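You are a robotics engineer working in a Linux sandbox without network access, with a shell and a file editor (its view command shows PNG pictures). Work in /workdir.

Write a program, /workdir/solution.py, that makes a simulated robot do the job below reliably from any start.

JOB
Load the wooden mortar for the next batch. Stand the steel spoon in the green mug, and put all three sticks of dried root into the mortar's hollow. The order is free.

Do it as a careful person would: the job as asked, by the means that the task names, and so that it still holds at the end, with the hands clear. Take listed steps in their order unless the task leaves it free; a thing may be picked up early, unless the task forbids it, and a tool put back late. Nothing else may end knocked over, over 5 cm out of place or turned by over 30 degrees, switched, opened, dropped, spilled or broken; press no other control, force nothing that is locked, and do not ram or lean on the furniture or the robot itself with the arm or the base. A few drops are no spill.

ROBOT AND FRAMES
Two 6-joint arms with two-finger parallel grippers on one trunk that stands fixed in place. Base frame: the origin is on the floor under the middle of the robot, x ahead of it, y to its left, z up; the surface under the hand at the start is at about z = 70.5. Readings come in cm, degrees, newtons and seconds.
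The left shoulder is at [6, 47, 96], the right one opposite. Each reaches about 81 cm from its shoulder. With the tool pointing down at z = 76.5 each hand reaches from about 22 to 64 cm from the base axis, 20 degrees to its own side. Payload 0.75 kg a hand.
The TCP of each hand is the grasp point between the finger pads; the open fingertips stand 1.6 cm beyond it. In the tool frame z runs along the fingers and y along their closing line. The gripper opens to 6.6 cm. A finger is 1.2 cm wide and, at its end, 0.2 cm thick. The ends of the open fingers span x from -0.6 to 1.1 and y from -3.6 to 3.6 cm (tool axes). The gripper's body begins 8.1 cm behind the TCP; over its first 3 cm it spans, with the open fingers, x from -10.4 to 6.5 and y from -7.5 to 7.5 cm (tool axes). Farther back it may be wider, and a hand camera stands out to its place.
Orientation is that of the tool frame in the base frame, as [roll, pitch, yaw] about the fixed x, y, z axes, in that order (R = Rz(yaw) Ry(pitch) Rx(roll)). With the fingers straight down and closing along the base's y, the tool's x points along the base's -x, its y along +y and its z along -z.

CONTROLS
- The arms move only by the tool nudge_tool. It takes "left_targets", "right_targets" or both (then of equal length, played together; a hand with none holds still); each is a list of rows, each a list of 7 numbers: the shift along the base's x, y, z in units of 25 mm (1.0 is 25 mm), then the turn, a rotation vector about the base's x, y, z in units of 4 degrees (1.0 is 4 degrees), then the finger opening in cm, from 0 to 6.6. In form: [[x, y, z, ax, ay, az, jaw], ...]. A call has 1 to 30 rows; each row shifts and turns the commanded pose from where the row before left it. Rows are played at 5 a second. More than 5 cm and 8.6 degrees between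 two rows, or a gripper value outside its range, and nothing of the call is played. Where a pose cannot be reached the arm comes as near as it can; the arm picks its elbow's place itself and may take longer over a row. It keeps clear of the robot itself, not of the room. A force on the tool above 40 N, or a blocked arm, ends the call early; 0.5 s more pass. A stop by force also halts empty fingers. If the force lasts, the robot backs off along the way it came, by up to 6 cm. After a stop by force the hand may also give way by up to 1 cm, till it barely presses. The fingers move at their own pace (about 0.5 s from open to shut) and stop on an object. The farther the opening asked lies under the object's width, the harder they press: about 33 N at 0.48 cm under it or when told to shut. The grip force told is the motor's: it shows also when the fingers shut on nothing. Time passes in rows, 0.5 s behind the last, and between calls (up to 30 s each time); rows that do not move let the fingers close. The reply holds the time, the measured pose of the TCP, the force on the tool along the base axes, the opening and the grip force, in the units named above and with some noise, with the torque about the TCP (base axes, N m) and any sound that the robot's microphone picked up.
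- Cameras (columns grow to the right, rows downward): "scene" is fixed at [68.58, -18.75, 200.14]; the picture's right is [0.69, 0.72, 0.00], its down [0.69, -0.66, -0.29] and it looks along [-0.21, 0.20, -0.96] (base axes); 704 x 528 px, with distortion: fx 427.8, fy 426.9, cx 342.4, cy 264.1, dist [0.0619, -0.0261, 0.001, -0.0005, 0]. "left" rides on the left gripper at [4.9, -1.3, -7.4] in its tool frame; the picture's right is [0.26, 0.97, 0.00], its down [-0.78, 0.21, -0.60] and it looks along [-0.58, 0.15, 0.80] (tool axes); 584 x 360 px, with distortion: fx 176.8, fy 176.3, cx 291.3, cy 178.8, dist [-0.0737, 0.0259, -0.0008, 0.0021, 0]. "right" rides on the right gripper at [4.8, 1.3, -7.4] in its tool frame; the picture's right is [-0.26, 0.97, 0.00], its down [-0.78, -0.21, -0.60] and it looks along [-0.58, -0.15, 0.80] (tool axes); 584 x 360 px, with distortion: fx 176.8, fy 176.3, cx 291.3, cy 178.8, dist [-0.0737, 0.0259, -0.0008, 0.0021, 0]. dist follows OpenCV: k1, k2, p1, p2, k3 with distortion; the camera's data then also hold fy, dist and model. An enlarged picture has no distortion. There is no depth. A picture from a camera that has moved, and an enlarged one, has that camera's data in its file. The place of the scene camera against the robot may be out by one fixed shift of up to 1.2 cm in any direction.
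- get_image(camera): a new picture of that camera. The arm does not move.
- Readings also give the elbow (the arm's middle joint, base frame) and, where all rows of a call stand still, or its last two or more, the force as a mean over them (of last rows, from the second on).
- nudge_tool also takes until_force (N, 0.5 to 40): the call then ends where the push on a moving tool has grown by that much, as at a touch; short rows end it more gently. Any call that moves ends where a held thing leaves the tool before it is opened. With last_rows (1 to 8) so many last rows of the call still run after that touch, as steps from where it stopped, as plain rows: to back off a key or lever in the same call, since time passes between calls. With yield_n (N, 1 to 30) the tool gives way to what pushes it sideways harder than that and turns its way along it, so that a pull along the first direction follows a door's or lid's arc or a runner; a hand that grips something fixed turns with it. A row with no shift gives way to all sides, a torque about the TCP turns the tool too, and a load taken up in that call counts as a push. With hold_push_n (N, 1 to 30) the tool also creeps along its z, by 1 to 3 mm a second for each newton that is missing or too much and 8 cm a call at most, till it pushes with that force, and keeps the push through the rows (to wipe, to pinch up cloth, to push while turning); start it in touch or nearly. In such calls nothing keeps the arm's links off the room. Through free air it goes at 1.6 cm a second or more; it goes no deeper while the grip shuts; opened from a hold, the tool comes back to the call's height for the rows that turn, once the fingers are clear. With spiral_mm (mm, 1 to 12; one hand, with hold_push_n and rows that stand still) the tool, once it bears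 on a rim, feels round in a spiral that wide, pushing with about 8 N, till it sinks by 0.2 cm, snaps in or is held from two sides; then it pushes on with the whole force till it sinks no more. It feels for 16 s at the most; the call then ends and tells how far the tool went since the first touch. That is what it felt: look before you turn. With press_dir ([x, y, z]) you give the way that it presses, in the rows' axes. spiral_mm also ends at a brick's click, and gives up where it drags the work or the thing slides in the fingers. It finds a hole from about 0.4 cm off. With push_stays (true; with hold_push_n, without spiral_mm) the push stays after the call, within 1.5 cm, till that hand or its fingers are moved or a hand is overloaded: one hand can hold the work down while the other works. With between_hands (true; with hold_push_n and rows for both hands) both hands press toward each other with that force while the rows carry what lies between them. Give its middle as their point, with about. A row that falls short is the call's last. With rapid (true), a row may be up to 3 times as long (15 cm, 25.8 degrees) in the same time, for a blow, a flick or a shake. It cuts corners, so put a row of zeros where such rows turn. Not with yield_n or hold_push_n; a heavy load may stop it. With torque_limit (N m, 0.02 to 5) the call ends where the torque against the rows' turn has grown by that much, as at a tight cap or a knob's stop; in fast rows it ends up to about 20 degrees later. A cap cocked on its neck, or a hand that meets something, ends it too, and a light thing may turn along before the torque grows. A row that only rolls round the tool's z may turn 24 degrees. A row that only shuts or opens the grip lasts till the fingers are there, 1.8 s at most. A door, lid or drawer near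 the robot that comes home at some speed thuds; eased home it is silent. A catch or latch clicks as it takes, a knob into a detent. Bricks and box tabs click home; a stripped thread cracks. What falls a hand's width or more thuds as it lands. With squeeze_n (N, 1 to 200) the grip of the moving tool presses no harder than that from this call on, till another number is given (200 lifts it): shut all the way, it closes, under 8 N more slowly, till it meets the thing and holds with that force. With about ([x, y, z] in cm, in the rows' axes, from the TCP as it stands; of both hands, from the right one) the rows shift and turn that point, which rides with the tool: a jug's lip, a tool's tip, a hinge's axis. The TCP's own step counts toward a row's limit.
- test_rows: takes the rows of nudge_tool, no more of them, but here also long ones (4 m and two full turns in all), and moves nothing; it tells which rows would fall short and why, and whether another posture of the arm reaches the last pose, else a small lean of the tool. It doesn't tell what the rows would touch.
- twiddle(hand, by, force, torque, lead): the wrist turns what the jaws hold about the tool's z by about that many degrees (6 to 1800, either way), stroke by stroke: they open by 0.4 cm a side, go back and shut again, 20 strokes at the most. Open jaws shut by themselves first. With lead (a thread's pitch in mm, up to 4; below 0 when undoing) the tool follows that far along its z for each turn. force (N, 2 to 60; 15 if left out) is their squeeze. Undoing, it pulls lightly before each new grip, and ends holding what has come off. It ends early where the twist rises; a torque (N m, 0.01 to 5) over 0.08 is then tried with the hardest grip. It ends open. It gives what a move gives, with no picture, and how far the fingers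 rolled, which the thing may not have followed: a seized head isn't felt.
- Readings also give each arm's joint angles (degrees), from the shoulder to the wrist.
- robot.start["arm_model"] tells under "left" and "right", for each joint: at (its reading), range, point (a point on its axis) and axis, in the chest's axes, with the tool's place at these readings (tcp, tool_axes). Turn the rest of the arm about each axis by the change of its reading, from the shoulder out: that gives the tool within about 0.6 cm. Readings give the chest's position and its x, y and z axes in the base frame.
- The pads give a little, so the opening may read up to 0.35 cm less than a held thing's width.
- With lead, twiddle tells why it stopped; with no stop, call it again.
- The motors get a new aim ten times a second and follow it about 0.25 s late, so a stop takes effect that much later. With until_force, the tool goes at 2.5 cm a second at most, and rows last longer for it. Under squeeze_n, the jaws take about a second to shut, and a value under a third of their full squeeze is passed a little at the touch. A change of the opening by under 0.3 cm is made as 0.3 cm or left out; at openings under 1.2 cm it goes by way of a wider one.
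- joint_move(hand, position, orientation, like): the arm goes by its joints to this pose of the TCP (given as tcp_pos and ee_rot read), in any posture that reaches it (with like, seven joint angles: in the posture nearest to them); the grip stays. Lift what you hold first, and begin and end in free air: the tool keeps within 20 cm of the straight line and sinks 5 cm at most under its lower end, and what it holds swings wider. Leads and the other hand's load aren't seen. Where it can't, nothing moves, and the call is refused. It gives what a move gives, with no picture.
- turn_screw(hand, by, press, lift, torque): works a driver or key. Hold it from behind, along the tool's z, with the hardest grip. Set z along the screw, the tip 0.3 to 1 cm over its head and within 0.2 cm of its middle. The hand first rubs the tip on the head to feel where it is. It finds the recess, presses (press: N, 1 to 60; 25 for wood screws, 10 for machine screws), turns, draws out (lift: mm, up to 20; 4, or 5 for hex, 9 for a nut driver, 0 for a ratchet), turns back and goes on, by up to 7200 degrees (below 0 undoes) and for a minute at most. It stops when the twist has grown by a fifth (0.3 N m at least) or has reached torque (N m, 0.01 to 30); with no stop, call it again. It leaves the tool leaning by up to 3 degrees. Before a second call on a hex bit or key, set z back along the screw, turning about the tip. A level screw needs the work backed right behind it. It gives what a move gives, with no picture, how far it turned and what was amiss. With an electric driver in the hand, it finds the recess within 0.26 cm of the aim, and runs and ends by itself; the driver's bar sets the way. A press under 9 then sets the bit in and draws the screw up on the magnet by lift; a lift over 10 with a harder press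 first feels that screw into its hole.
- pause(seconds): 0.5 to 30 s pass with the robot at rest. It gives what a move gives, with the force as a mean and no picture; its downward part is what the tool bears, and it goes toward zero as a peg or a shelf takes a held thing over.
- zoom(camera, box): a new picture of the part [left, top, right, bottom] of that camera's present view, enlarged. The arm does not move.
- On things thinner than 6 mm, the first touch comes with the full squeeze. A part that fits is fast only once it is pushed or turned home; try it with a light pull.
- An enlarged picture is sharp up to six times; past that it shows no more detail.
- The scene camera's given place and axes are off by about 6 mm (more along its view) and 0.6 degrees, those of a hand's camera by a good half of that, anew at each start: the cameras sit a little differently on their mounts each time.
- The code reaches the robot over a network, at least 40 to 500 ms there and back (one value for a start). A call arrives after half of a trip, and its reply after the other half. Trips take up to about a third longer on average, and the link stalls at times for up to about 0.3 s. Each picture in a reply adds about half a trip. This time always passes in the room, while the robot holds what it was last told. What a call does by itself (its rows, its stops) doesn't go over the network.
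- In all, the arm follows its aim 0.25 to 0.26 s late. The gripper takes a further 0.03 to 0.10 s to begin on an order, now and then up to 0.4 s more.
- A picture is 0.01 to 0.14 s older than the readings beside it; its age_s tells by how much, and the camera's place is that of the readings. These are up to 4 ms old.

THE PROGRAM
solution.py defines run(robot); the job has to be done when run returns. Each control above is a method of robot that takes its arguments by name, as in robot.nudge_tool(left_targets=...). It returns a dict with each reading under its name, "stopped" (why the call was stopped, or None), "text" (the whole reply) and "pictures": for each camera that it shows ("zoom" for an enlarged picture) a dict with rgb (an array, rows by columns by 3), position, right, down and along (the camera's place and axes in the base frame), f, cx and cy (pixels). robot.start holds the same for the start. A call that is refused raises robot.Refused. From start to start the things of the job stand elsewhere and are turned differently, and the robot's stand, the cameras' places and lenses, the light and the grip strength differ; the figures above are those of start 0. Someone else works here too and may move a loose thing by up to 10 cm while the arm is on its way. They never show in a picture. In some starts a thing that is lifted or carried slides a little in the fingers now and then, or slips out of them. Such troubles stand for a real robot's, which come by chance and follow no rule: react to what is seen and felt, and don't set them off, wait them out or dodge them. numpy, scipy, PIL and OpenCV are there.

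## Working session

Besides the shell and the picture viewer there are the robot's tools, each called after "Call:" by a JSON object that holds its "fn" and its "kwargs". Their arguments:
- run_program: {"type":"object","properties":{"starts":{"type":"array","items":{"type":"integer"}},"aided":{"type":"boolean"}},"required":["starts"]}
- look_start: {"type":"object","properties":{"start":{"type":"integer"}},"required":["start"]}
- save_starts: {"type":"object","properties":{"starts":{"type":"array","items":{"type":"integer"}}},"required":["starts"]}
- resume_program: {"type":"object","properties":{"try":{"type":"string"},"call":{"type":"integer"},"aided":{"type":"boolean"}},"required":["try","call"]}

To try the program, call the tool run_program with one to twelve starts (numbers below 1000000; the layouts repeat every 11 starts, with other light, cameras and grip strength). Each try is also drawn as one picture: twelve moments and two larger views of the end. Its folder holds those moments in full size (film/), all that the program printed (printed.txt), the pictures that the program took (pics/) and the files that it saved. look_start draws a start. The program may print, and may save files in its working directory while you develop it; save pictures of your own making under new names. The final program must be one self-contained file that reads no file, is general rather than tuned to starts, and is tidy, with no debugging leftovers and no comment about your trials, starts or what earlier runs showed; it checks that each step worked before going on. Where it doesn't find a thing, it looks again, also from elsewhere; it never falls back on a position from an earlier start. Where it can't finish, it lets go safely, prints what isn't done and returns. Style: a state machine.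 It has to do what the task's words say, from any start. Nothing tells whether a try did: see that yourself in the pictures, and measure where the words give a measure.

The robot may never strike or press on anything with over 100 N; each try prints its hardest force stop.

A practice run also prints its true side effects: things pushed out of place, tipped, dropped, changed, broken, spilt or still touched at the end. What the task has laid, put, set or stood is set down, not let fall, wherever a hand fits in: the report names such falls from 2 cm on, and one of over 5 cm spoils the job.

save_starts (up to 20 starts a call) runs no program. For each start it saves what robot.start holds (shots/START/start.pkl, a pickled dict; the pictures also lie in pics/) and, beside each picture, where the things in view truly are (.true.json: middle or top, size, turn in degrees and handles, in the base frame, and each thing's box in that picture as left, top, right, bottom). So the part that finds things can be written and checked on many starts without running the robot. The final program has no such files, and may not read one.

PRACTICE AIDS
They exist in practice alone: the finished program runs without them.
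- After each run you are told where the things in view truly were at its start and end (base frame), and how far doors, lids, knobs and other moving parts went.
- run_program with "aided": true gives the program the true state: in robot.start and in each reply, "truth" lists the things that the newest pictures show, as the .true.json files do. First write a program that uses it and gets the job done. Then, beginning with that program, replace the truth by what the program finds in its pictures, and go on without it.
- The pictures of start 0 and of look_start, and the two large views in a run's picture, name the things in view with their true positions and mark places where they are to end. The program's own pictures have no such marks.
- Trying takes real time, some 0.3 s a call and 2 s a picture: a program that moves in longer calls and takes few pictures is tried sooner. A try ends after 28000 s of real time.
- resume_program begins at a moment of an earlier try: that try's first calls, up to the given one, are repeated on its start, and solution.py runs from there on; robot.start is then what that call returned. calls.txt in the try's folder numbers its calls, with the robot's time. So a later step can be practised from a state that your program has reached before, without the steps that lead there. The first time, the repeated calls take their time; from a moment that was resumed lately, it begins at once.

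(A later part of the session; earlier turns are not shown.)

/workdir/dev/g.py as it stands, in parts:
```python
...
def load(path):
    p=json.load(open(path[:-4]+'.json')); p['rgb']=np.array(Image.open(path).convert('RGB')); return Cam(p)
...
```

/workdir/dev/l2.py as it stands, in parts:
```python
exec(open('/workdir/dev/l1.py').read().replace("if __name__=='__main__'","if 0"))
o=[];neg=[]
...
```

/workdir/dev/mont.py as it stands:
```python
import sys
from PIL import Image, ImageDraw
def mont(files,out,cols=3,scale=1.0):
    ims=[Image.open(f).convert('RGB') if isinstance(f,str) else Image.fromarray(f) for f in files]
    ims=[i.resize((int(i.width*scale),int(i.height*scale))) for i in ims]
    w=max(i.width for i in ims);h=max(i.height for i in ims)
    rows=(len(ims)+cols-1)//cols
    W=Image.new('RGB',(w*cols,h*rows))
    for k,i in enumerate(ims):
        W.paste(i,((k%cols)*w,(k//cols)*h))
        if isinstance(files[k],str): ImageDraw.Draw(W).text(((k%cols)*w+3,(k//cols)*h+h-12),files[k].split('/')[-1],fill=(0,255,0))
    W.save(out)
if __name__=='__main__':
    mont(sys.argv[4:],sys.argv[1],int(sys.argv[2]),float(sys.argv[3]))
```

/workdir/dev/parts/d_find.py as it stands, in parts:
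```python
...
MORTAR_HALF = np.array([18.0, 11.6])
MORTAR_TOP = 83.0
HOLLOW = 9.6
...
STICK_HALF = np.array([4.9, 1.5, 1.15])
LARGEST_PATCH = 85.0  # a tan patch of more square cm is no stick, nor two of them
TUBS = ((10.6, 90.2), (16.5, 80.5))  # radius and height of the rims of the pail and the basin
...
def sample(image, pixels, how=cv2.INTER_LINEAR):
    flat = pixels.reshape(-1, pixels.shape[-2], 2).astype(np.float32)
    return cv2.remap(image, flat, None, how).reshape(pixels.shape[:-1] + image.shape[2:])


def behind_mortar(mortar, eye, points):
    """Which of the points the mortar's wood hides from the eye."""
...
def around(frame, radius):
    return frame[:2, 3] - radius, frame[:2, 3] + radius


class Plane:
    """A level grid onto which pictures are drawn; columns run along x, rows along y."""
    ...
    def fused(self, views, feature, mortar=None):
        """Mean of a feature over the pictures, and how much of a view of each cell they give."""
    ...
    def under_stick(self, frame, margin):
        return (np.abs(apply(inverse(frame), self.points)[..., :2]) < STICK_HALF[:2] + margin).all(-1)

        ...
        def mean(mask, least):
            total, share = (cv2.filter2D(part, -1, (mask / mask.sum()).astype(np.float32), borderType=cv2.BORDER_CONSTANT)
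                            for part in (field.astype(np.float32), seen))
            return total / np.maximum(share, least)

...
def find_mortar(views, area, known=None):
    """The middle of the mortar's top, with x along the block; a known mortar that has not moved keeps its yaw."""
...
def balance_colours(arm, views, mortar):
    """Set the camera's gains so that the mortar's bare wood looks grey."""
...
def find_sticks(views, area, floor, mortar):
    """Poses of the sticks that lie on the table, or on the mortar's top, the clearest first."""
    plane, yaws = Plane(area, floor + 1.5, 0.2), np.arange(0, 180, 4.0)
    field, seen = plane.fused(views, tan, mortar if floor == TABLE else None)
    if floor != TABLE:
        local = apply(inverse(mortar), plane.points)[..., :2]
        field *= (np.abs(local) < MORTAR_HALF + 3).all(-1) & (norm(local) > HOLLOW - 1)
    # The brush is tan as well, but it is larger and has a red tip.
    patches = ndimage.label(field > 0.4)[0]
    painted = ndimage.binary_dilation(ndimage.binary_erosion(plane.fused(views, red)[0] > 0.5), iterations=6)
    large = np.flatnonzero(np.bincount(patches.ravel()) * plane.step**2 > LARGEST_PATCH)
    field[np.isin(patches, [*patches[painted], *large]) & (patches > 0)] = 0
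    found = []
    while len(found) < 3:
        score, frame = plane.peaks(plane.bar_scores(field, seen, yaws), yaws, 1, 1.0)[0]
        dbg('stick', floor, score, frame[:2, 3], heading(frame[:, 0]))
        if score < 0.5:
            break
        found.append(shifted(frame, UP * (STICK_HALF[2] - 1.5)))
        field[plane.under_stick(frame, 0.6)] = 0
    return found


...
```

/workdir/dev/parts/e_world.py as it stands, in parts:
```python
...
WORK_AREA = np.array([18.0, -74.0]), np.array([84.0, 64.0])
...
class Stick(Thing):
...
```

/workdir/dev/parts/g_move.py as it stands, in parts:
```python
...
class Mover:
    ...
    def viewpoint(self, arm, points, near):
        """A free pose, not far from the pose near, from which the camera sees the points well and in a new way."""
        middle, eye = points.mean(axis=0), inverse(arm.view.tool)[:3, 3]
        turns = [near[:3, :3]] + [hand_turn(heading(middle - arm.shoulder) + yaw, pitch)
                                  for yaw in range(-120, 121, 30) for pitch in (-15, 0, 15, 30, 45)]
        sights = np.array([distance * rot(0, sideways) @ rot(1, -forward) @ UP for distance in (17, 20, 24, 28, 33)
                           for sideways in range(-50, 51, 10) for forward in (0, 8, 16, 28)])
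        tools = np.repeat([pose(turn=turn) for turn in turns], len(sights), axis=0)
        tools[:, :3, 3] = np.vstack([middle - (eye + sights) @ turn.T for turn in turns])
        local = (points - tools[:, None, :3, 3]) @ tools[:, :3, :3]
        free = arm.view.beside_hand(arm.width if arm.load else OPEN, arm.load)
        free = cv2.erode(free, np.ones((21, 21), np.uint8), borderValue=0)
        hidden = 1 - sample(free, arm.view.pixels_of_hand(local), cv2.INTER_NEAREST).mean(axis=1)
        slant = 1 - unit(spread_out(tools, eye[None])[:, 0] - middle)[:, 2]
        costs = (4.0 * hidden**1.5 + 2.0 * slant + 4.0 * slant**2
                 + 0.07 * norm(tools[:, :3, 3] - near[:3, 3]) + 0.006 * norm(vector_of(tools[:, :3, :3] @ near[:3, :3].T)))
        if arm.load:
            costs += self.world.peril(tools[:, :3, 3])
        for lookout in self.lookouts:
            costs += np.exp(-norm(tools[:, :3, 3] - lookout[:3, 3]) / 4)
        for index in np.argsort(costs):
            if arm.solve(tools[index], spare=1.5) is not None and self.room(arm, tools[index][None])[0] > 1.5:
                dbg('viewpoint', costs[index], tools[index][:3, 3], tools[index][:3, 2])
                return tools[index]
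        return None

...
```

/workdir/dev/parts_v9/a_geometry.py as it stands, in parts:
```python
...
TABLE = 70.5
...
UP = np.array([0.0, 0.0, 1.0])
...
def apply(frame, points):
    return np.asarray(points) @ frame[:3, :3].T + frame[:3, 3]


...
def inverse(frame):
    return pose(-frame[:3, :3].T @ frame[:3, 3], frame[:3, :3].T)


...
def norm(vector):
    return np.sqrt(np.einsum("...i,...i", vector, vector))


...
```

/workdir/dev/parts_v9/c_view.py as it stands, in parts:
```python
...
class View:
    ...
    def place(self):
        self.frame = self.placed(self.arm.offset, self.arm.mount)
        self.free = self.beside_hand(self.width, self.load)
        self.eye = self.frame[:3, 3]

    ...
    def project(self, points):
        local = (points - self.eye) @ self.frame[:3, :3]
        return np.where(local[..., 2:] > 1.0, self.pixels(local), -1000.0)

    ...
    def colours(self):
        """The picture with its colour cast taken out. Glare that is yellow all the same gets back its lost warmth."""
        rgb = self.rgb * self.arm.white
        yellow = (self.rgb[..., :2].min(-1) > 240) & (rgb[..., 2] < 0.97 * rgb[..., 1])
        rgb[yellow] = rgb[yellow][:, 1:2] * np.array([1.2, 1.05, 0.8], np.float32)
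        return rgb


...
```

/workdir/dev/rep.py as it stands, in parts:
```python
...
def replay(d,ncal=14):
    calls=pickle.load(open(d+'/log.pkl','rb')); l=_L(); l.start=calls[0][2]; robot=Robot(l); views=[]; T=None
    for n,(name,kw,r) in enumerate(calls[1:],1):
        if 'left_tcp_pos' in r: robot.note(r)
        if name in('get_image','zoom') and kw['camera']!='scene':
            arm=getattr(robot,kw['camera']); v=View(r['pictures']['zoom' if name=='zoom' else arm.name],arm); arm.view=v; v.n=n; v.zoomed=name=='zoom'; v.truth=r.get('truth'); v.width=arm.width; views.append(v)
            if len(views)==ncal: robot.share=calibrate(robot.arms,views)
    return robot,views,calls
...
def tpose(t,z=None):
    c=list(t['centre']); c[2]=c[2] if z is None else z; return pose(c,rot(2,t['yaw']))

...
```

```bash
cd /workdir; for f in dev/logger.py dev/sabotage.py dev/bsab.sh dev/rep.py dev/rerun.py dev/n.sh dev/s.sh dev/pics.py dev/tr.py; do echo "### $f"; cat $f; done; ./build.sh
```

```text
### dev/logger.py


import pickle as _pickle, time as _time, traceback as _tb
class _Log:
    def __init__(s, link):
        s.link=link; s.start=link.start; s.Refused=link.Refused; s.calls=[('start',{},link.start)]
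    def __getattr__(s,name):
        f=getattr(s.link,name)
        def call(**kw):
            r=f(**kw); s.calls.append((name,kw,r)); return r
        return call
_run=run
_NOTES=open('notes.txt','w')
_LOG=None
def dbg(*a):
    n=len(_LOG.calls)-1 if _LOG else 0
    with np.printoptions(precision=2,suppress=True,linewidth=200): print(f'[{n}]',*a,file=_NOTES,flush=True)
def run(link):
    global _LOG
    _LOG=L=_Log(link); t=_time.process_time()
    try: _run(L)
    finally:
        dbg('cpu',_time.process_time()-t)
        _pickle.dump(L.calls,open('log.pkl','wb'))
### dev/sabotage.py


# dev only: open the fingers at a random row of a carry, to practise the recovery
SAB=dict(spoon=SPOON_P, stick=STICK_P, most=MOST_P)
class _Sab:
    def __init__(s,link):
        s.link=link; s.start=link.start; s.Refused=link.Refused; s.last=link.start; s.n=0; s.calls={'left':0,'right':0}
        s.rng=np.random.default_rng(int(abs(sum(link.start['left_tcp_pos'])*1000+link.start['right_tcp_pos'][2]*100))+SEED_P)
    def __getattr__(s,name):
        f=getattr(s.link,name)
        if name!='nudge_tool': return f
        def call(**kw):
            for a in('left','right'):
                rows=kw.get(a+'_targets'); w=s.last[a+'_grip_width']
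                if not rows: continue
                if rows[0][6]==0 and 0.08<w<3.4 and s.last[a+'_finger_force']>8:
                    s.calls[a]+=1
                    if s.calls[a]>1 and s.n<SAB['most']:
                        hit=np.flatnonzero(s.rng.random(len(rows))<SAB['spoon' if w<1.5 else 'stick'])
                        if len(hit):
                            k=hit[0]; s.n+=1
                            rows=[list(r) for r in rows[:k+3]]
                            for r in rows[k:]: r[6]=min(6.6,w+2.5)
                            r=f(**{a+'_targets':rows}); dbg('SABOTAGE',a,w,np.array(r[a+'_tcp_pos']))
                            r=dict(f(**{a+'_targets':[[0.0]*7]*2})); r['stopped']='dropped on purpose'; s.last=r
                            return r
                else: s.calls[a]=0
            s.last=f(**kw); return s.last
        return call
_run2=run
def run(link): _run2(_Sab(link))
### dev/bsab.sh
#!/bin/bash
# bsab.sh spoonP stickP most seed
cd /workdir; (cat dev/parts/*.py dev/logger.py; sed "s/SPOON_P/$1/;s/STICK_P/$2/;s/MOST_P/$3/;s/SEED_P/$4/" dev/sabotage.py) > solution.py; python3 -m py_compile solution.py && wc -l solution.py
### dev/rep.py
import sys,pickle,glob,os,json,time; sys.path.insert(0,'/workdir/dev')
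def dbg(*a):
    with np.printoptions(precision=2,suppress=True,linewidth=200): print(*a)
for _p in sorted(glob.glob('/workdir/dev/parts/*.py')): exec(compile(open(_p).read(),_p,'exec'))
from mont import mont
from g import truth
np.set_printoptions(precision=2,suppress=True,linewidth=220)
class _L: pass
def replay(d,ncal=14):
    calls=pickle.load(open(d+'/log.pkl','rb')); l=_L(); l.start=calls[0][2]; robot=Robot(l); views=[]; T=None
    for n,(name,kw,r) in enumerate(calls[1:],1):
        if 'left_tcp_pos' in r: robot.note(r)
        if name in('get_image','zoom') and kw['camera']!='scene':
            arm=getattr(robot,kw['camera']); v=View(r['pictures']['zoom' if name=='zoom' else arm.name],arm); arm.view=v; v.n=n; v.zoomed=name=='zoom'; v.truth=r.get('truth'); v.width=arm.width; views.append(v)
            if len(views)==ncal: robot.share=calibrate(robot.arms,views)
    return robot,views,calls
def startof(d): return int(d.rstrip('/').split('start')[-1])
def rect(v,frame,xr,yr,res,gamma=0.7,grid=None):
    u,w=np.meshgrid(np.arange(xr[0],xr[1],res),np.arange(yr[1],yr[0],-res))
    m=v.project(apply(frame,np.stack([u,w,0*u],-1))).astype(np.float32)
    im=cv2.remap(v.rgb,m[...,0],m[...,1],cv2.INTER_LINEAR); ok=cv2.remap(v.free,m[...,0],m[...,1],cv2.INTER_NEAREST)
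    im=(255*(im/255.)**gamma).astype(np.uint8); im[ok==0]//=3
    if grid:
        for a in np.arange(np.ceil(xr[0]/grid)*grid,xr[1],grid):
            for b in np.arange(np.ceil(yr[0]/grid)*grid,yr[1],grid): cv2.circle(im,(int(round((a-xr[0])/res)),int(round((yr[1]-b)/res))),1,(255,0,0) if a and b else (0,255,255),-1)
    return im
def tpose(t,z=None):
    c=list(t['centre']); c[2]=c[2] if z is None else z; return pose(c,rot(2,t['yaw']))

def fast(s):
    robot,views,calls=replay(f'/workdir/runs/006_start{s}',ncal=0)
    for a,(o,m) in zip(robot.arms,pickle.load(open('/workdir/dev/cal.pkl','rb'))[s]): a.offset,a.mount=o,m
    for v in views: v.place()
    return robot,views
def yawof(F): return heading(F[:3,0])
def wrap(a,p=360): return (a+p/2)%p-p/2
### dev/rerun.py
# Re-run the program on a log: answers come from the log as long as the calls agree in kind.
exec(open('/workdir/dev/rep.py').read())
class Diverged(Exception): pass
class Fake:
    class Refused(Exception): pass
    def __init__(s,d): s.C=pickle.load(open(d+'/log.pkl','rb')); s.start=s.C[0][2]; s.n=0
    def __getattr__(s,name):
        def call(**kw):
            s.n+=1
            if s.n>=len(s.C) or s.C[s.n][0]!=name or s.C[s.n][1].get('camera')!=kw.get('camera'): raise Diverged(s.n)
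            return s.C[s.n][2]
        return call
    def truth(s,word):
        for n in range(s.n,0,-1):
            t=[t for t in s.C[n][2].get('truth') or [] if word in t['name']]
            if t: return t
### dev/n.sh
#!/bin/bash
# n.sh rundir from to : notes without noise
grep -v -E "^\[[0-9]+\] (stick|hollow|mug |again|held|==)" runs/$1/notes.txt | grep -v "^ \[" | awk -F'[][]' -v a=$2 -v b=$3 '$2>=a && $2<=b' | cut -c1-130
### dev/s.sh
#!/bin/bash
# s.sh pattern rundirs... : selected notes
p=$1; shift; for d in "$@"; do echo "-- $d"; grep -E "^\[[0-9]+\] ($p)" $d/notes.txt | cut -c1-${W:-110}; done
### dev/pics.py
import sys,pickle,numpy as np,cv2
# pics.py [scale cols] run:call,call ...
args=sys.argv[1:]; scale=float(args[0]); cols=int(args[1]); ims=[]
for a in args[2:]:
    d,ns=a.split(':'); c=pickle.load(open(f'/workdir/runs/{d}/log.pkl','rb'))
    for n in map(int,ns.split(',')):
        while c[n][0]!='get_image': n-=1
        im=c[n][2]['pictures'][c[n][1]['camera']]['rgb']; im=(255*(im/255.)**0.75).astype(np.uint8)
        im=cv2.resize(im,None,fx=scale,fy=scale,interpolation=cv2.INTER_AREA).copy(); cv2.putText(im,f"{d.split('start')[1]}:{n}{c[n][1]['camera'][0]}",(4,im.shape[0]-6),0,0.6,(255,255,0),2); ims.append(im)
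ims+=[ims[0]*0]*(-len(ims)%cols)
cv2.imwrite('/workdir/v/a.png',np.vstack([np.hstack(ims[i:i+cols]) for i in range(0,len(ims),cols)])[...,::-1])
### dev/tr.py
import sys,pickle,numpy as np
# tr.py run word from to : changes of the truth
d,w,a,b=sys.argv[1],sys.argv[2],int(sys.argv[3]),int(sys.argv[4]); c=pickle.load(open(f'/workdir/runs/{d}/log.pkl','rb')); seen=[]
for n,(name,kw,r) in enumerate(c[:b+1]):
    for t in r.get('truth') or []:
        if w in t['name']:
            k=np.array([*t['centre'],t['tilt']/10]); 
            if not any(np.abs(k-o).max()<0.35 for o in seen[-12:]):
                seen.append(k)
                if n>=a: print(n,t['centre'],'yaw',t['yaw'],'tilt',t['tilt'],t['foot_top_z'])
1551 solution.py
```

```bash
cd /workdir; for d in runs/0{08,09,10,11,12,13,14}_*; do awk -v d=$d '/SABOTAGE/{s=1} /== /{st=$3} /TROUBLE/{ if ($0 !~ /on purpose/) print d, st, substr($0,1,100)}' $d/notes.txt; done
```

```text
runs/009_start35 carry [34] TROUBLE the mug is no longer where it was
runs/009_start35 carry [38] TROUBLE the mug is no longer where it was
runs/009_start35 carry [42] TROUBLE the mug is no longer where it was
runs/009_start36 carry [55] TROUBLE the mortar is no longer where it was
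runs/009_start36 carry [59] TROUBLE the mortar is no longer where it was
runs/009_start36 carry [63] TROUBLE the mortar is no longer where it was
runs/009_start36 carry [103] TROUBLE the mortar is no longer where it was
runs/009_start36 carry [143] TROUBLE the mortar is no longer where it was
runs/009_start36 inspect [156] TROUBLE the stick of root is not seen where it was put
runs/009_start37 carry [32] TROUBLE the mug is no longer where it was
runs/009_start37 carry [36] TROUBLE the mug is no longer where it was
runs/009_start37 approach [73] TROUBLE the stick of root is no longer where it was
runs/009_start37 approach [120] TROUBLE the stick of root is no longer where it was
runs/009_start37 grasp [151] TROUBLE the stick of root is no longer where it was
runs/009_start37 grasp [182] TROUBLE the stick of root is no longer where it was
runs/009_start37 approach [211] TROUBLE the stick of root is no longer where it was
runs/009_start37 approach [240] TROUBLE the stick of root is no longer where it was
runs/009_start37 inspect [288] TROUBLE the stick of root is not seen where it was put
runs/009_start38 carry [52] TROUBLE stopped in row 6 (left hand): the held thing left the tool; the commanded pose is now t
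runs/009_start38 carry [111] TROUBLE stopped in row 1 (right hand): the held thing left the tool; the commanded pose is now
runs/009_start38 grasp [223] TROUBLE stopped in row 1 (right hand): the force on the tool passed its limit at 49 N (the rea
runs/009_start39 carry [32] TROUBLE the mug is no longer where it was
runs/009_start39 carry [36] TROUBLE the mug is no longer where it was
runs/009_start39 carry [40] TROUBLE the mug is no longer where it was
runs/009_start39 carry [80] TROUBLE the mug is no longer where it was
runs/009_start39 carry [82] TROUBLE there is no way to set the spoon down
runs/009_start39 carry [84] TROUBLE there is no way to set the spoon down
runs/010_start34 carry [54] TROUBLE stopped in row 7 (left hand): the held thing left the tool; the commanded pose is now t
runs/010_start34 carry [132] TROUBLE stopped in row 20 (left hand): the held thing left the tool; the commanded pose is now
runs/010_start38 grasp [123] TROUBLE the stick of root is no longer where it was
runs/011_start41 grasp [132] TROUBLE stopped in row 4 (left hand): the held thing left the tool; the commanded pose is now 
runs/011_start42 carry [113] TROUBLE there is no way to set the stick of root down
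runs/011_start42 carry [115] TROUBLE there is no way to set the stick of root down
runs/011_start42 carry [117] TROUBLE there is no way to set the stick of root down
runs/011_start44 grasp [71] TROUBLE stopped in row 4 (left hand): the held thing left the tool; the commanded pose is now t
runs/012_start48 grasp [115] TROUBLE stopped in row 4 (right hand): the held thing left the tool; the commanded pose is now
runs/012_start49 approach [64] TROUBLE the stick of root is no longer where it was
runs/012_start50 grasp [71] TROUBLE stopped in row 4 (right hand): the held thing left the tool; the commanded pose is now 
runs/013_start58 approach [79] TROUBLE the stick of root is no longer where it was
runs/013_start58 approach [108] TROUBLE the stick of root is no longer where it was
runs/013_start58 approach [137] TROUBLE the stick of root is no longer where it was
runs/013_start60 grasp [63] TROUBLE something is in the way of the right hand
runs/013_start60 lower [105] TROUBLE the mug is not around the spoon
runs/013_start60 lower [112] TROUBLE something is in the way of the right hand
runs/013_start60 carry [116] TROUBLE the mug is no longer where it was
runs/013_start60 put_back [119] TROUBLE stopped in row 23 (right hand): the held thing left the tool; the commanded pose is no
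runs/013_start63 grasp [63] TROUBLE the fingers have missed the spoon
runs/013_start63 grasp [98] TROUBLE the fingers have missed the spoon
runs/014_start65 inspect [43] TROUBLE the spoon is not seen where it was put
runs/014_start65 inspect [99] TROUBLE stopped in row 3 (left hand): the force on the tool passed its limit at 40 N (the readi
runs/014_start65 approach [244] TROUBLE the spoon is no longer where it was
runs/014_start65 approach [270] TROUBLE the spoon is no longer where it was
runs/014_start67 grasp [53] TROUBLE stopped in row 4 (left hand): the held thing left the tool; the commanded pose is now t
```

```bash
cd /workdir; cat > dev/slips.py <<'E'
import pickle,glob,numpy as np
np.set_printoptions(precision=1,suppress=True,linewidth=200)
for d in sorted(glob.glob('runs/0[01][0-9]_*')):
    if int(d[5:8])<8: continue
    try: c=pickle.load(open(d+'/log.pkl','rb'))
    except Exception as e: continue
    for n,(name,kw,r) in enumerate(c):
        if r.get('stopped') and 'left the tool' in str(r['stopped']):
            a='left' if 'left hand' in r['stopped'] else 'right'
            rows=kw[a+'_targets']
            if rows[0][6]>0: continue
            # find the shut call
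            k=n
            while not (c[k][0]=='nudge_tool' and c[k][1].get(a+'_targets') and c[k][1][a+'_targets'][0][6]>0): k-=1
            ks=[i for i in range(k+1,n+1) if c[i][0]=='nudge_tool']
            if len(ks)<2: continue
            print(d,n,a,'t since shut %.1f'%(r['t']-c[ks[0]][2]['t']),'calls',len(ks)-1,'w',[c[i][2][a+'_grip_width'] for i in ks],'from',np.array(c[ks[0]][2][a+'_tcp_pos']),'at',np.array(r[a+'_tcp_pos']),'grip',c[ks[0]][2][a+'_finger_force'])
E
python3 dev/slips.py
```

```text
runs/009_start38 52 left t since shut 5.1 calls 2 w [3.0, 3.0, 0.0] from [46.4 26.2 72.4] at [46.5 26.1 85.7] grip 33.6
runs/009_start38 111 right t since shut 2.7 calls 2 w [2.97, 3.07, 0.0] from [ 27.  -20.1  84.8] at [ 27.  -20.   88.8] grip 33.2
runs/010_start34 54 left t since shut 5.5 calls 2 w [2.95, 2.95, 0.0] from [40.2 37.  72.8] at [36.4 29.  81.9] grip 26.6
runs/010_start34 132 left t since shut 7.1 calls 2 w [2.84, 2.83, 0.0] from [39.6 23.9 73. ] at [36.8 14.  84.3] grip 27.2
runs/011_start41 132 left t since shut 2.1 calls 1 w [2.69, 0.0] from [38.1 20.6 72.1] at [38.  20.8 75.7] grip 21.0
runs/011_start44 71 left t since shut 1.9 calls 1 w [3.02, 0.0] from [41.6 17.3 72.4] at [41.4 17.4 76. ] grip 26.6
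runs/012_start48 115 right t since shut 1.9 calls 1 w [2.93, 0.0] from [30.2  1.9 85. ] at [30.3  2.  87.3] grip 22.8
runs/012_start50 71 right t since shut 2.3 calls 1 w [2.9, 0.0] from [34.4 -0.  84.8] at [34.6  0.2 88.5] grip 27.8
runs/013_start60 119 right t since shut 44.4 calls 15 w [0.7, 0.7, 0.14, 0.14, 0.14, 0.14, 0.14, 0.14, 0.14, 0.14, 0.14, 0.17, 0.14, 0.14, 0.14, 0.0] from [ 57.7 -48.1  72.3] at [ 50.4 -34.   90.7] grip 32.8
runs/014_start67 53 left t since shut 2.1 calls 1 w [2.96, 0.0] from [40.2 37.  72.7] at [39.9 37.  76.5] grip 32.7
```

```bash
cd /workdir; python3 dev/pics.py 0.8 3 013_start58:79,108,137 014_start74:119,134,125; dev/n.sh 013_start58 70 145 | grep -v -E "straight|travel" | head -40
```

```text
[74] viewpoint 0.7328118973632913 [39.34 -3.75 88.33] [ 0.18 -0.14 -0.97]
[76] still laid 0.7406176980810015
[76] plan stick of root [44.4  26.2  71.65] left False 2.3613727380623697 [-0.41  0.   -0.91]
[76] viewpoint 0.472805338942182 [43.66 23.34 83.77] [ 0.  0. -1.]
[79] TROUBLE the stick of root is no longer where it was
[105] leaning [0.6  0.59 0.52 0.59]
[105] still laid 0.6583435079211971
[105] plan stick of root [44.4  26.2  71.65] left False 2.3396509126732417 [-0.41  0.   -0.91]
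[106] viewpoint 0.8430624361963925 [46.34 25.54 88.05] [ 0.  0. -1.]
[108] TROUBLE the stick of root is no longer where it was
[134] leaning [0.6  0.6  0.55 0.6 ]
[134] still laid 0.6574070334330732
[134] plan stick of root [44.4  26.2  71.65] left False 2.341464688179441 [-0.41  0.   -0.91]
[135] viewpoint 1.0957361239720405 [42.19 27.27 83.89] [ 0.01 -0.26 -0.97]
[137] TROUBLE the stick of root is no longer where it was
```

View /workdir/v/a.png

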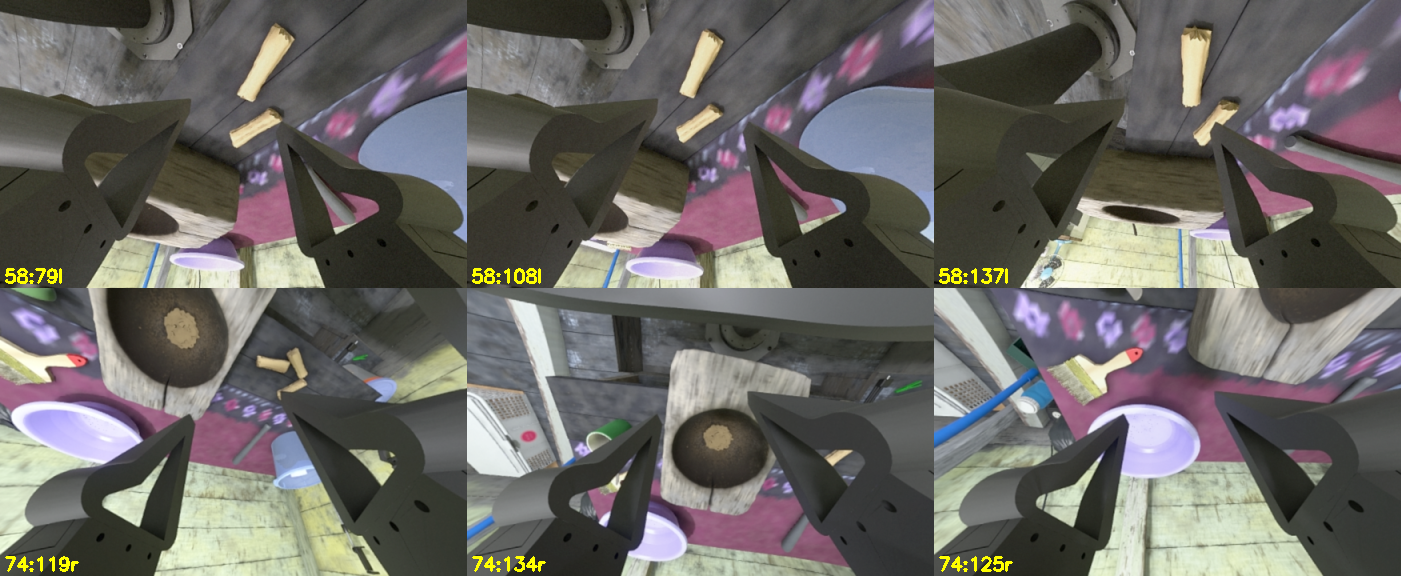

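```bash
cd /workdir; cat > dev/allcal.py <<'E'
exec(open('/workdir/dev/rep.py').read())
dbg=lambda *a:None
import multiprocessing as mp
def one(d):
    if os.path.exists(d+'/cal.pkl'): return
    robot,views,calls=replay(d)
    m=find_mortar(views[:14],WORK_AREA)
    for a in robot.arms: balance_colours(a,views[:14],m)
    pickle.dump(([(a.offset,a.mount,a.white) for a in robot.arms],m),open(d+'/cal.pkl','wb'))
if __name__=='__main__':
    cv2.setNumThreads(1)
    ds=[d for d in sorted(glob.glob('/workdir/runs/0*')) if int(d.split('/')[-1][:3])>=10 and os.path.exists(d+'/log.pkl')]
    with mp.Pool(2) as p: p.map(one,ds,1)
    print(len(ds))
E
cat >> dev/rep.py <<'E'
def cached(d):
    d=d if d.startswith('/') else '/workdir/runs/'+d
    robot,views,calls=replay(d,ncal=0); cal,m=pickle.load(open(d+'/cal.pkl','rb'))
    for a,(o,mo,w) in zip(robot.arms,cal): a.offset,a.mount,a.white=o,mo,w
    for v in views: v.place()
    return robot,views,calls,m
def runs(lo=10,hi=999): return [d for d in sorted(glob.glob('/workdir/runs/0*')) if lo<=int(d.split('/')[-1][:3])<=hi and os.path.exists(d+'/cal.pkl')]
E
time OMP_NUM_THREADS=1 OPENBLAS_NUM_THREADS=1 python3 dev/allcal.py; python3 - <<'E'
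import pickle
c=pickle.load(open('/workdir/runs/013_start58/log.pkl','rb'))
for t in c[79][2]['truth']: print(t)
E
```

```text
40
{'name': 'steel spoon', 'centre': [42.6, -27.8, 78.7], 'size': [18.9, 3.9, 1.8], 'yaw': -119.0, 'tilt': 55, 'foot_top_z': [70.4, 87.0], 'handles': [[43.3, -26.5, 80.9]]}
{'name': 'mug', 'centre': [41.3, -31.9, 75.2], 'size': [11.6, 7.8, 9.5], 'yaw': -86.0, 'tilt': 0, 'foot_top_z': [70.5, 80.0], 'handles': [[41.6, -37.2, 76.0]]}
{'name': 'phone stand', 'centre': [94.8, 66.8, 89.5], 'size': [13.8, 13.8, 38.0], 'yaw': 39.0, 'tilt': 0, 'foot_top_z': [70.5, 108.5]}
{'name': 'stick of dried root', 'centre': [44.1, 26.3, 71.6], 'size': [9.8, 3.2, 2.2], 'yaw': -70.0, 'tilt': 0, 'foot_top_z': [70.5, 72.7]}
{'name': 'wooden mortar', 'centre': [44.4, -6.0, 76.7], 'size': [36.0, 23.2, 12.5], 'yaw': 16.0, 'tilt': 0, 'foot_top_z': [70.5, 83.0]}
{'name': 'stick of dried root', 'centre': [50.8, 19.5, 71.7], 'size': [9.8, 3.2, 2.4], 'yaw': 85.0, 'tilt': 0, 'foot_top_z': [70.5, 72.9]}
{'name': 'stick of dried root', 'centre': [43.8, -5.9, 76.1], 'size': [9.7, 3.4, 2.3], 'yaw': 147.0, 'tilt': 4, 'foot_top_z': [74.7, 77.5]}
{'name': 'blue pail', 'centre': [73.3, 40.3, 80.4], 'size': [21.7, 21.5, 19.7], 'yaw': -90.0, 'tilt': 0, 'foot_top_z': [70.5, 90.2]}
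{'name': 'white dosing cup', 'centre': [78.2, 36.4, 74.1], 'size': [5.9, 5.8, 6.3], 'yaw': -90.0, 'tilt': 0, 'foot_top_z': [70.9, 77.3]}
{'name': 'iron pestle', 'centre': [82.0, 21.5, 72.3], 'size': [4.0, 4.0, 33.0], 'yaw': -90.0, 'tilt': 91, 'foot_top_z': [69.4, 75.2]}
real	0m55.823s
user	1m46.182s
sys	0m3.165s
```

```bash
cd /workdir; cat > dev/stickset.py <<'E'
exec(open('/workdir/dev/rep.py').read())
dbg=lambda *a:None
# all single views with a lying stick well in view; all surveys
def lying(truth): 
    out=[]
    for t in truth or []:
        if 'root' in t['name'] and t['tilt']<8:
            z=t['foot_top_z'][0]
            if abs(z-TABLE)<0.5: out.append((tpose(t),TABLE))
            elif abs(z-MORTAR_TOP)<0.6: out.append((tpose(t),MORTAR_TOP))
    return out
def cases(d):
    robot,views,calls,m=cached(d); single=[]; surveys=[]; cur=[]
    for i,v in enumerate(views):
        pair=(calls[v.n-1][0]=='get_image' or (v.n+1<len(calls) and calls[v.n+1][0]=='get_image'))
        if pair:
            cur.append(v)
            if len(cur)==14: surveys.append(list(cur))
            continue
        cur=[]
        if v.width<5.5: continue
        for f,fl in lying(v.truth):
            pts=apply(f,Stick.points)
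            ray=v.eye-f[:3,3]
            if norm(ray)<30 and ray[2]/norm(ray)>0.7 and sample(v.free,v.project(pts[None]),cv2.INTER_NEAREST).mean()>0.85 and not behind_mortar(m,v.eye,pts+UP).any(): single.append((v,f,fl))
    return m,single,surveys
E
cat > dev/t7.py <<'E'
exec(open('/workdir/dev/stickset.py').read())
P=[];N=[];rng=np.random.default_rng(0)
for d in runs():
    m,single,surveys=cases(d)
    for v,f,fl in single:
        pl=Plane(around(f,20),fl+1.5,0.3); px=v.project(pl.points); ok=(sample(v.free,px,cv2.INTER_NEAREST)>0)
        ray=v.eye-pl.points; ok&=ray[...,2]/norm(ray)>0.5
        if fl==TABLE: ok&=~behind_mortar(m,v.eye,pl.points)
        else:
            local=apply(inverse(m),pl.points)[...,:2]; ok&=(np.abs(local)<MORTAR_HALF+3).all(-1)&(norm(local)>HOLLOW-1)
        raw=sample(v.rgb,px).astype(np.float32); col=raw*v.arm.white
        ins=pl.under_stick(f,-0.6)&ok; out=ok.copy()
        for t in v.truth:
            if 'root' in t['name']: out&=~pl.under_stick(tpose(t),1.8)
            if 'brush' in t['name']: out&=norm(pl.points[...,:2]-t['centre'][:2])>13
        a=np.hstack([col[ins],raw[ins]]); P.append(np.column_stack([a,np.full(len(a),fl)])[rng.choice(len(a),60)])
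        a=np.hstack([col[out],raw[out]]); N.append(np.column_stack([a,np.full(len(a),fl)])[rng.choice(len(a),600)])
P=np.vstack(P);N=np.vstack(N); np.savez('v/pix.npz',P=P,N=N); print(len(P)//60)
E
time python3 dev/t7.py; cat > dev/t8.py <<'E'
import numpy as np,cv2
z=np.load('/workdir/v/pix.npz'); P,N=z['P'],z['N']
def plot(fx,fy,xr,yr,fl):
    im=np.zeros((330,330,3),np.float32)
    for ch,A in((1,P),(2,N)):
        A=A[A[:,6]==fl]; h=np.histogram2d(fy(A),fx(A),330,(yr,xr))[0][::-1]; im[...,ch]=np.clip(np.log1p(cv2.GaussianBlur(h,(0,0),1)*4)*110,0,255)
    for k in range(1,10): im[33*k,::3]=120; im[::3,33*k]=120
    return im
rows=[]
for fl in(70.5,83):
    rows.append(np.hstack([plot(lambda A:A[:,4],lambda A:(A[:,0]-A[:,2])/(A[:,0]+40),(0,260),(-0.2,0.8),fl),plot(lambda A:A[:,4],lambda A:(A[:,1]-A[:,2])/(A[:,1]+40),(0,260),(-0.2,0.8),fl),plot(lambda A:(A[:,0]-A[:,1])/(A[:,1]+40),lambda A:(A[:,1]-A[:,2])/(A[:,1]+40),(-0.2,0.3),(-0.1,0.4),fl)]))
cv2.imwrite('/workdir/v/a.png',np.vstack(rows))
E
python3 dev/t8.py
```

```text
438
real	0m5.594s
user	0m5.317s
sys	0m0.389s
[ WARN:0@0.131] global loadsave.cpp:1063 imwrite_ Unsupported depth image for selected encoder is fallbacked to CV_8U.
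```

View /workdir/v/a.png

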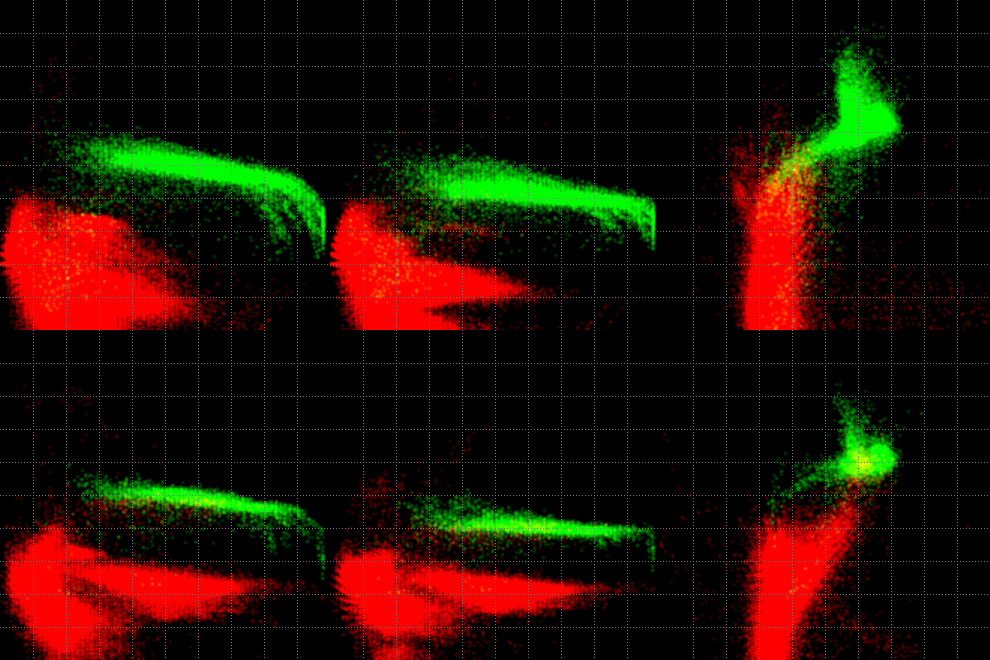

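```bash
cd /workdir; python3 - <<'E'
p='dev/parts/c_view.py'; s=open(p).read()
s=s.replace("""        yellow = (self.rgb[..., :2].min(-1) > 240) & (rgb[..., 2] < 0.97 * rgb[..., 1])
""","""        glare = np.interp(self.rgb[..., :2].min(-1), [175, 180, 245], [0.0, 0.88, 0.97])
        yellow = rgb[..., 2] < glare * rgb[..., 1]
""")
open(p,'w').write(s)
E
cat > dev/t9.py <<'E'
exec(open('/workdir/dev/stickset.py').read())
import multiprocessing as mp
def one(d):
    global dbg
    m,single,surveys=cases(d); out=[]
    items=[('one',[v],around(f,20),fl,[f]) for v,f,fl in single]
    for vs in surveys:
        for fl,area in((MORTAR_TOP,around(m,28)),(TABLE,WORK_AREA)):
            T=[]
            for v in vs[::-1]:
                for f,l in lying(v.truth):
                    if l==fl and all(norm((f-g)[:3,3])>2 for g in T): T.append(f)
            items.append(('survey',vs,area,fl,T))
    for kind,vs,area,fl,T in items:
        log=[]; dbg=lambda *a:log.append(a)
        found=find_sticks(vs,area,fl,m)
        every=[np.array(t['centre'][:2]) for v in vs for t in v.truth if 'root' in t['name']]
        for f in T:
            sc=[a[2] for a in log if a[0]=='stick' and norm(a[3]-f[:2,3])<2.0]
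            err=min([norm((g-f)[:2,3]) for g in found]+[9])
            out.append((kind,'true',max(sc+[0]),err,d[14:],vs[0].n))
        for a in log:
            if a[0]=='stick' and all(norm(a[3]-e)>6 for e in every): out.append((kind,'false',a[2],0,d[14:],vs[0].n,fl,a[3].round()))
    return out
if __name__=='__main__':
    cv2.setNumThreads(1)
    with mp.Pool(2) as p: R=sum(p.map(one,runs(),1),[])
    for kind in('one','survey'):
        t=sorted([r for r in R if r[:2]==(kind,'true')],key=lambda r:r[2]); f=sorted([r for r in R if r[:2]==(kind,'false')],key=lambda r:-r[2])
        print(kind,len(t),'pct',np.percentile([r[2] for r in t],[2,5,25,50]),'err',np.percentile([r[3] for r in t],[50,90,98]))
        print(' low',[(round(r[2],2),*r[4:]) for r in t[:8]]); print(' false',[(round(r[2],2),*r[4:]) for r in f[:5]])
E
time OMP_NUM_THREADS=1 OPENBLAS_NUM_THREADS=1 python3 dev/t9.py
```

```text
one 438 pct [0.78 0.81 0.86 0.88] err [0.45 0.63 0.82]
 low [(0, '012_start49', 64), (0.64, '014_start71', 158), (0.73, '011_start42', 153), (0.73, '014_start71', 120), (0.74, '013_start58', 137), (0.75, '014_start67', 193), (0.76, '012_start52', 145), (0.77, '012_start50', 63)]
 false [(0.6, '014_start74', 88, 70.5, array([29., 51.])), (0.46, '013_start60', 186, 83.0, array([30., -6.])), (0.42, '013_start63', 152, 83.0, array([32., -9.])), (0.39, '013_start60', 225, 83.0, array([ 30., -20.])), (0.38, '011_start41', 67, 83.0, array([ 32., -11.]))]
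survey 206 pct [0.79 0.82 0.85 0.88] err [0.45 0.64 0.85]
 low [(0, '014_start74', 100), (0, '014_start74', 100), (0.76, '014_start71', 96), (0.79, '014_start70', 56), (0.79, '012_start45', 2), (0.79, '012_start56', 2), (0.8, '010_start34', 61), (0.8, '014_start74', 58)]
 false [(0.32, '013_start60', 281, 83.0, array([ 34., -13.])), (0.31, '014_start71', 59, 83.0, array([ 34., -13.])), (0.3, '010_start35', 2, 83.0, array([40., 17.])), (0.3, '012_start49', 2, 83.0, array([ 35., -13.])), (0.3, '012_start49', 184, 83.0, array([ 35., -13.]))]
real	8m2.539s
user	15m29.221s
sys	0m14.380s
```

```bash
cd /workdir; cat > dev/t10.py <<'E'
exec(open('/workdir/dev/stickset.py').read())
ims=[]
for d,n in(('012_start49',64),('014_start74',88)):
    robot,views,calls,m=cached(d); v=[v for v in views if v.n==n][0]
    ims.append(cv2.resize(v.rgb,None,fx=0.8,fy=0.8)); print([(t['centre'],t['yaw']) for t in v.truth if 'root' in t['name'] or 'brush' in t['name']])
top=np.hstack(ims); ims=[]
for d,k in(('014_start74',2),('012_start49',0),('011_start41',0)):
    m,single,surveys=cases(d); vs=surveys[k]; pl=Plane(WORK_AREA,TABLE+1.5,0.2)
    f,seen=pl.fused(vs,tan,m); r=pl.fused(vs,red)[0]
    lab=ndimage.label(f>0.4)[0]; dist=ndimage.distance_transform_edt(f>0.4)*0.2
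    print(d,[(round(a*0.04),round(dist[lab==i].max(),1)) for i,a in enumerate(np.bincount(lab.ravel())) if i and a*0.04>10])
    ims.append(cv2.resize((np.dstack([np.maximum(f,r),f,f]).transpose(1,0,2)[::-1,::-1]*255).astype(np.uint8),None,fx=0.45,fy=0.45,interpolation=cv2.INTER_AREA))
b=np.hstack(ims); w=max(b.shape[1],top.shape[1]); pad=lambda i:np.pad(i,((0,0),(0,w-i.shape[1]),(0,0)))
cv2.imwrite('v/a.png',np.vstack([pad(top),pad(b)])[...,::-1])
E
time python3 dev/t10.py
```

```text
[([39.1, 14.6, 71.6], -53.0), ([50.3, 14.1, 71.7], 89.0), ([26.3, -13.5, 84.1], -97.0)]
[([36.7, 19.4, 71.6], 65.0), ([42.5, 32.4, 71.7], -143.0), ([39.7, 12.5, 71.5], 104.0)]
014_start74 [(78, np.float64(2.8)), (101, np.float64(2.2))]
012_start49 [(64, np.float64(2.6)), (33, np.float64(1.8)), (35, np.float64(2.0)), (32, np.float64(1.8))]
011_start41 [(80, np.float64(2.7)), (33, np.float64(1.8)), (35, np.float64(1.8)), (35, np.float64(1.9))]
real	0m4.438s
user	0m4.079s
sys	0m0.496s
```

View /workdir/v/a.png

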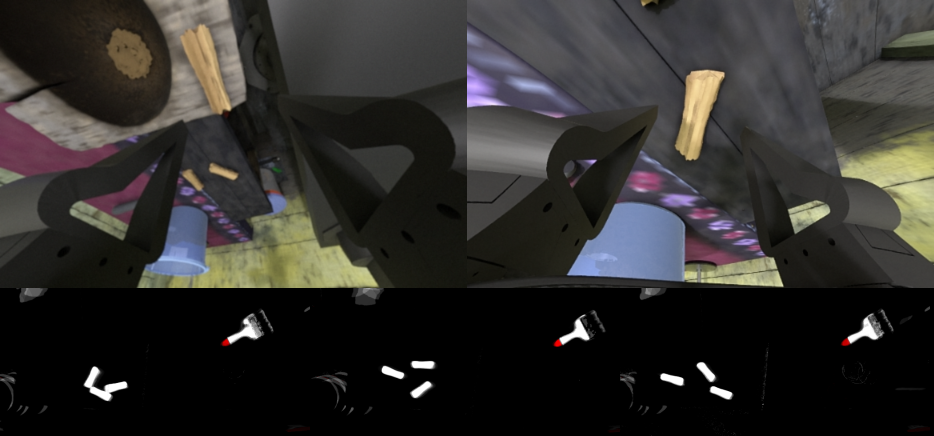

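```bash
cd /workdir; python3 - <<'E'
p='dev/parts/d_find.py'; s=open(p).read()
old=s[s.index("    if floor != TABLE:\n        local = apply(inverse(mortar), plane.points)"):s.index("    found = []\n    while len(found) < 3:")]
new='''    if floor == TABLE:
        # The brush is tan as well, but it has a red tip.
        patches = ndimage.label(field > 0.4)[0]
        painted = ndimage.binary_dilation(ndimage.binary_erosion(plane.fused(views, red)[0] > 0.5), iterations=6)
        large = np.flatnonzero(np.bincount(patches.ravel()) * plane.step**2 > LARGEST_PATCH)
        field[np.isin(patches, [*patches[painted], *large]) & (patches > 0)] = 0
    else:
        local = apply(inverse(mortar), plane.points)[..., :2]
        field *= (np.abs(local) < MORTAR_HALF + 3).all(-1) & (norm(local) > HOLLOW - 1)
'''
s=s.replace(old,new).replace("LARGEST_PATCH = 85.0  # a tan patch of more square cm is no stick, nor two of them","LARGEST_PATCH = 130.0  # square cm; all the sticks together cover less")
open(p,'w').write(s)
p='dev/parts/g_move.py'; s=open(p).read()
s=s.replace("costs += np.exp(-norm(tools[:, :3, 3] - lookout[:3, 3]) / 4)","costs += 2.0 * np.exp(-norm(tools[:, :3, 3] - lookout[:3, 3]) / 4)")
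open(p,'w').write(s)
E
cat > dev/t11.py <<'E'
exec(open('/workdir/dev/stickset.py').read())
import multiprocessing as mp
def one(d):
    m,single,surveys=cases(d); out=[]
    for vs in surveys:
        b=[t for v in vs for t in v.truth if 'brush' in t['name']][0]
        plane=Plane(around(tpose(b),16),TABLE+1.5,0.2); field,seen=plane.fused(vs,tan,m)
        patches=ndimage.label(field>0.4)[0]; R=ndimage.binary_erosion(plane.fused(vs,red)[0]>0.5)
        painted=ndimage.binary_dilation(R,iterations=6)
        field[np.isin(patches,patches[painted])&(patches>0)]=0
        out.append((round(float((field>0.4).sum()*0.04),1),round(float(R.sum()*0.04),1),d[14:],vs[0].n,b['centre']))
    return out
if __name__=='__main__':
    cv2.setNumThreads(1)
    with mp.Pool(2) as p: R=sum(p.map(one,runs(),1),[])
    print(len(R),sorted(R)[-4:]); print(sorted(R,key=lambda r:r[1])[:4])
E
time OMP_NUM_THREADS=1 OPENBLAS_NUM_THREADS=1 python3 dev/t11.py
```

```text
120 [(5.7, 6.0, '012_start55', 130, [58.5, -47.5, 71.3]), (5.8, 5.7, '012_start54', 2, [58.5, -42.5, 71.3]), (6.1, 6.1, '011_start41', 200, [63.5, -42.5, 71.3]), (7.4, 5.1, '013_start60', 70, [63.4, -52.4, 71.3])]
[(2.7, 2.7, '013_start58', 2, [68.5, -47.5, 71.3]), (3.0, 3.0, '013_start58', 115, [68.5, -47.5, 71.3]), (3.1, 3.3, '013_start58', 38, [68.5, -47.5, 71.3]), (3.4, 3.6, '013_start58', 144, [68.5, -47.5, 71.3])]
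real	0m20.248s
user	0m38.419s
sys	0m1.037s
```

```bash
cd /workdir; cat > dev/t12.py <<'E'
import pickle,glob,numpy as np
from scipy.spatial.transform import Rotation as R
np.set_printoptions(precision=1,suppress=True,linewidth=200)
tot=0
for d in sorted(glob.glob('runs/0[01][0-9]_*')):
    if int(d[5:8])<8: continue
    try: c=pickle.load(open(d+'/log.pkl','rb'))
    except Exception as e: continue
    for a in('left','right'):
        cur=[]
        for n,(name,kw,r) in enumerate(c+[('nudge_tool',{a+'_targets':[[0]*6+[6]]},{})]):
            rows=kw.get(a+'_targets')
            if not rows: continue
            if rows[0][6]==0 and 0.08<r[a+'_grip_width']<1.5: cur.append((n,r[a+'_grip_width'],len(rows),r))
            elif cur:
                tot+=1
                w=[x[1] for x in cur]
                if min(w)<0.55 or max(w)-min(w)>0.1:
                    z=R.from_euler('xyz',cur[0][3][a+'_ee_rot'],degrees=True).as_matrix()
                    T=[t for k in range(cur[0][0],0,-1) for t in c[k][2].get('truth') or [] if 'spoon' in t['name']]
                    print(d[5:],a,cur[0][0],[(x[1],x[2]) for x in cur[:8]],'F',cur[0][3][a+'_finger_force'],'roll %.0f'%np.degrees(np.arcsin(z[2,1])),T and (T[0]['tilt'],T[0]['foot_top_z']))
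                cur=[]
print(tot)
E
python3 dev/t12.py
```

```text
009_start35 right 29 [(0.75, 3), (0.75, 5), (0.75, 28), (0.75, 7), (0.75, 10), (0.75, 6), (0.75, 8), (0.75, 5)] F 32.7 roll 2 (17, [82.4, 85.3])
009_start38 right 29 [(0.17, 3), (0.17, 4), (0.13, 29), (0.13, 9), (0.13, 6), (0.13, 6), (0.13, 5)] F 33.1 roll -1 (91, [81.8, 87.2])
009_start39 right 77 [(0.76, 3), (0.76, 4), (0.76, 14), (0.76, 8), (0.76, 1), (0.76, 1), (0.76, 13), (0.13, 9)] F 32.9 roll -1 (14, [82.5, 85.3])
010_start38 right 29 [(0.76, 3), (0.76, 4), (0.76, 21), (0.76, 10), (0.76, 7), (0.17, 6), (0.17, 4)] F 32.6 roll -1 (12, [82.6, 85.2])
011_start34 right 29 [(0.76, 3), (0.76, 4), (0.76, 9), (0.76, 18), (0.76, 7), (0.74, 6), (0.15, 5)] F 27.2 roll 0 (18, [82.4, 85.3])
011_start41 right 31 [(0.77, 3), (0.77, 4), (0.77, 21), (0.17, 12), (0.17, 7), (0.17, 6), (0.17, 4)] F 21.5 roll 3 (17, [82.3, 85.3])
012_start48 right 31 [(0.77, 3), (0.77, 4), (0.16, 12), (0.16, 16), (0.16, 1), (0.16, 7), (0.16, 6), (0.18, 4)] F 23.1 roll -1 (16, [82.5, 85.3])
012_start56 right 29 [(0.75, 3), (0.75, 5), (0.75, 11), (0.75, 14), (0.75, 1), (0.75, 7), (0.75, 5), (0.17, 4)] F 23.6 roll -0 (17, [82.4, 85.3])
013_start60 right 29 [(0.14, 3), (0.14, 5), (0.14, 17)] F 33.4 roll -1 (92, [81.1, 88.1])
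013_start60 right 97 [(0.7, 3), (0.7, 5), (0.14, 19), (0.14, 10), (0.14, 7), (0.14, 6), (0.14, 4), (0.14, 11)] F 32.8 roll 0 (12, [70.0, 72.7])
013_start61 right 29 [(0.73, 3), (0.73, 5), (0.73, 11), (0.73, 15), (0.73, 1), (0.73, 7), (0.17, 6), (0.17, 5)] F 24.9 roll -1 (18, [82.4, 85.3])
014_start65 right 29 [(0.78, 3), (0.78, 4), (0.17, 13), (0.17, 14), (0.17, 1), (0.17, 7), (0.17, 5), (0.17, 4)] F 22.1 roll -2 (17, [82.3, 85.3])
014_start67 right 29 [(0.75, 3), (0.75, 4), (0.75, 11), (0.75, 14), (0.75, 1), (0.14, 7), (0.14, 6), (0.14, 5)] F 32.9 roll -0 (10, [82.6, 85.1])
52
```

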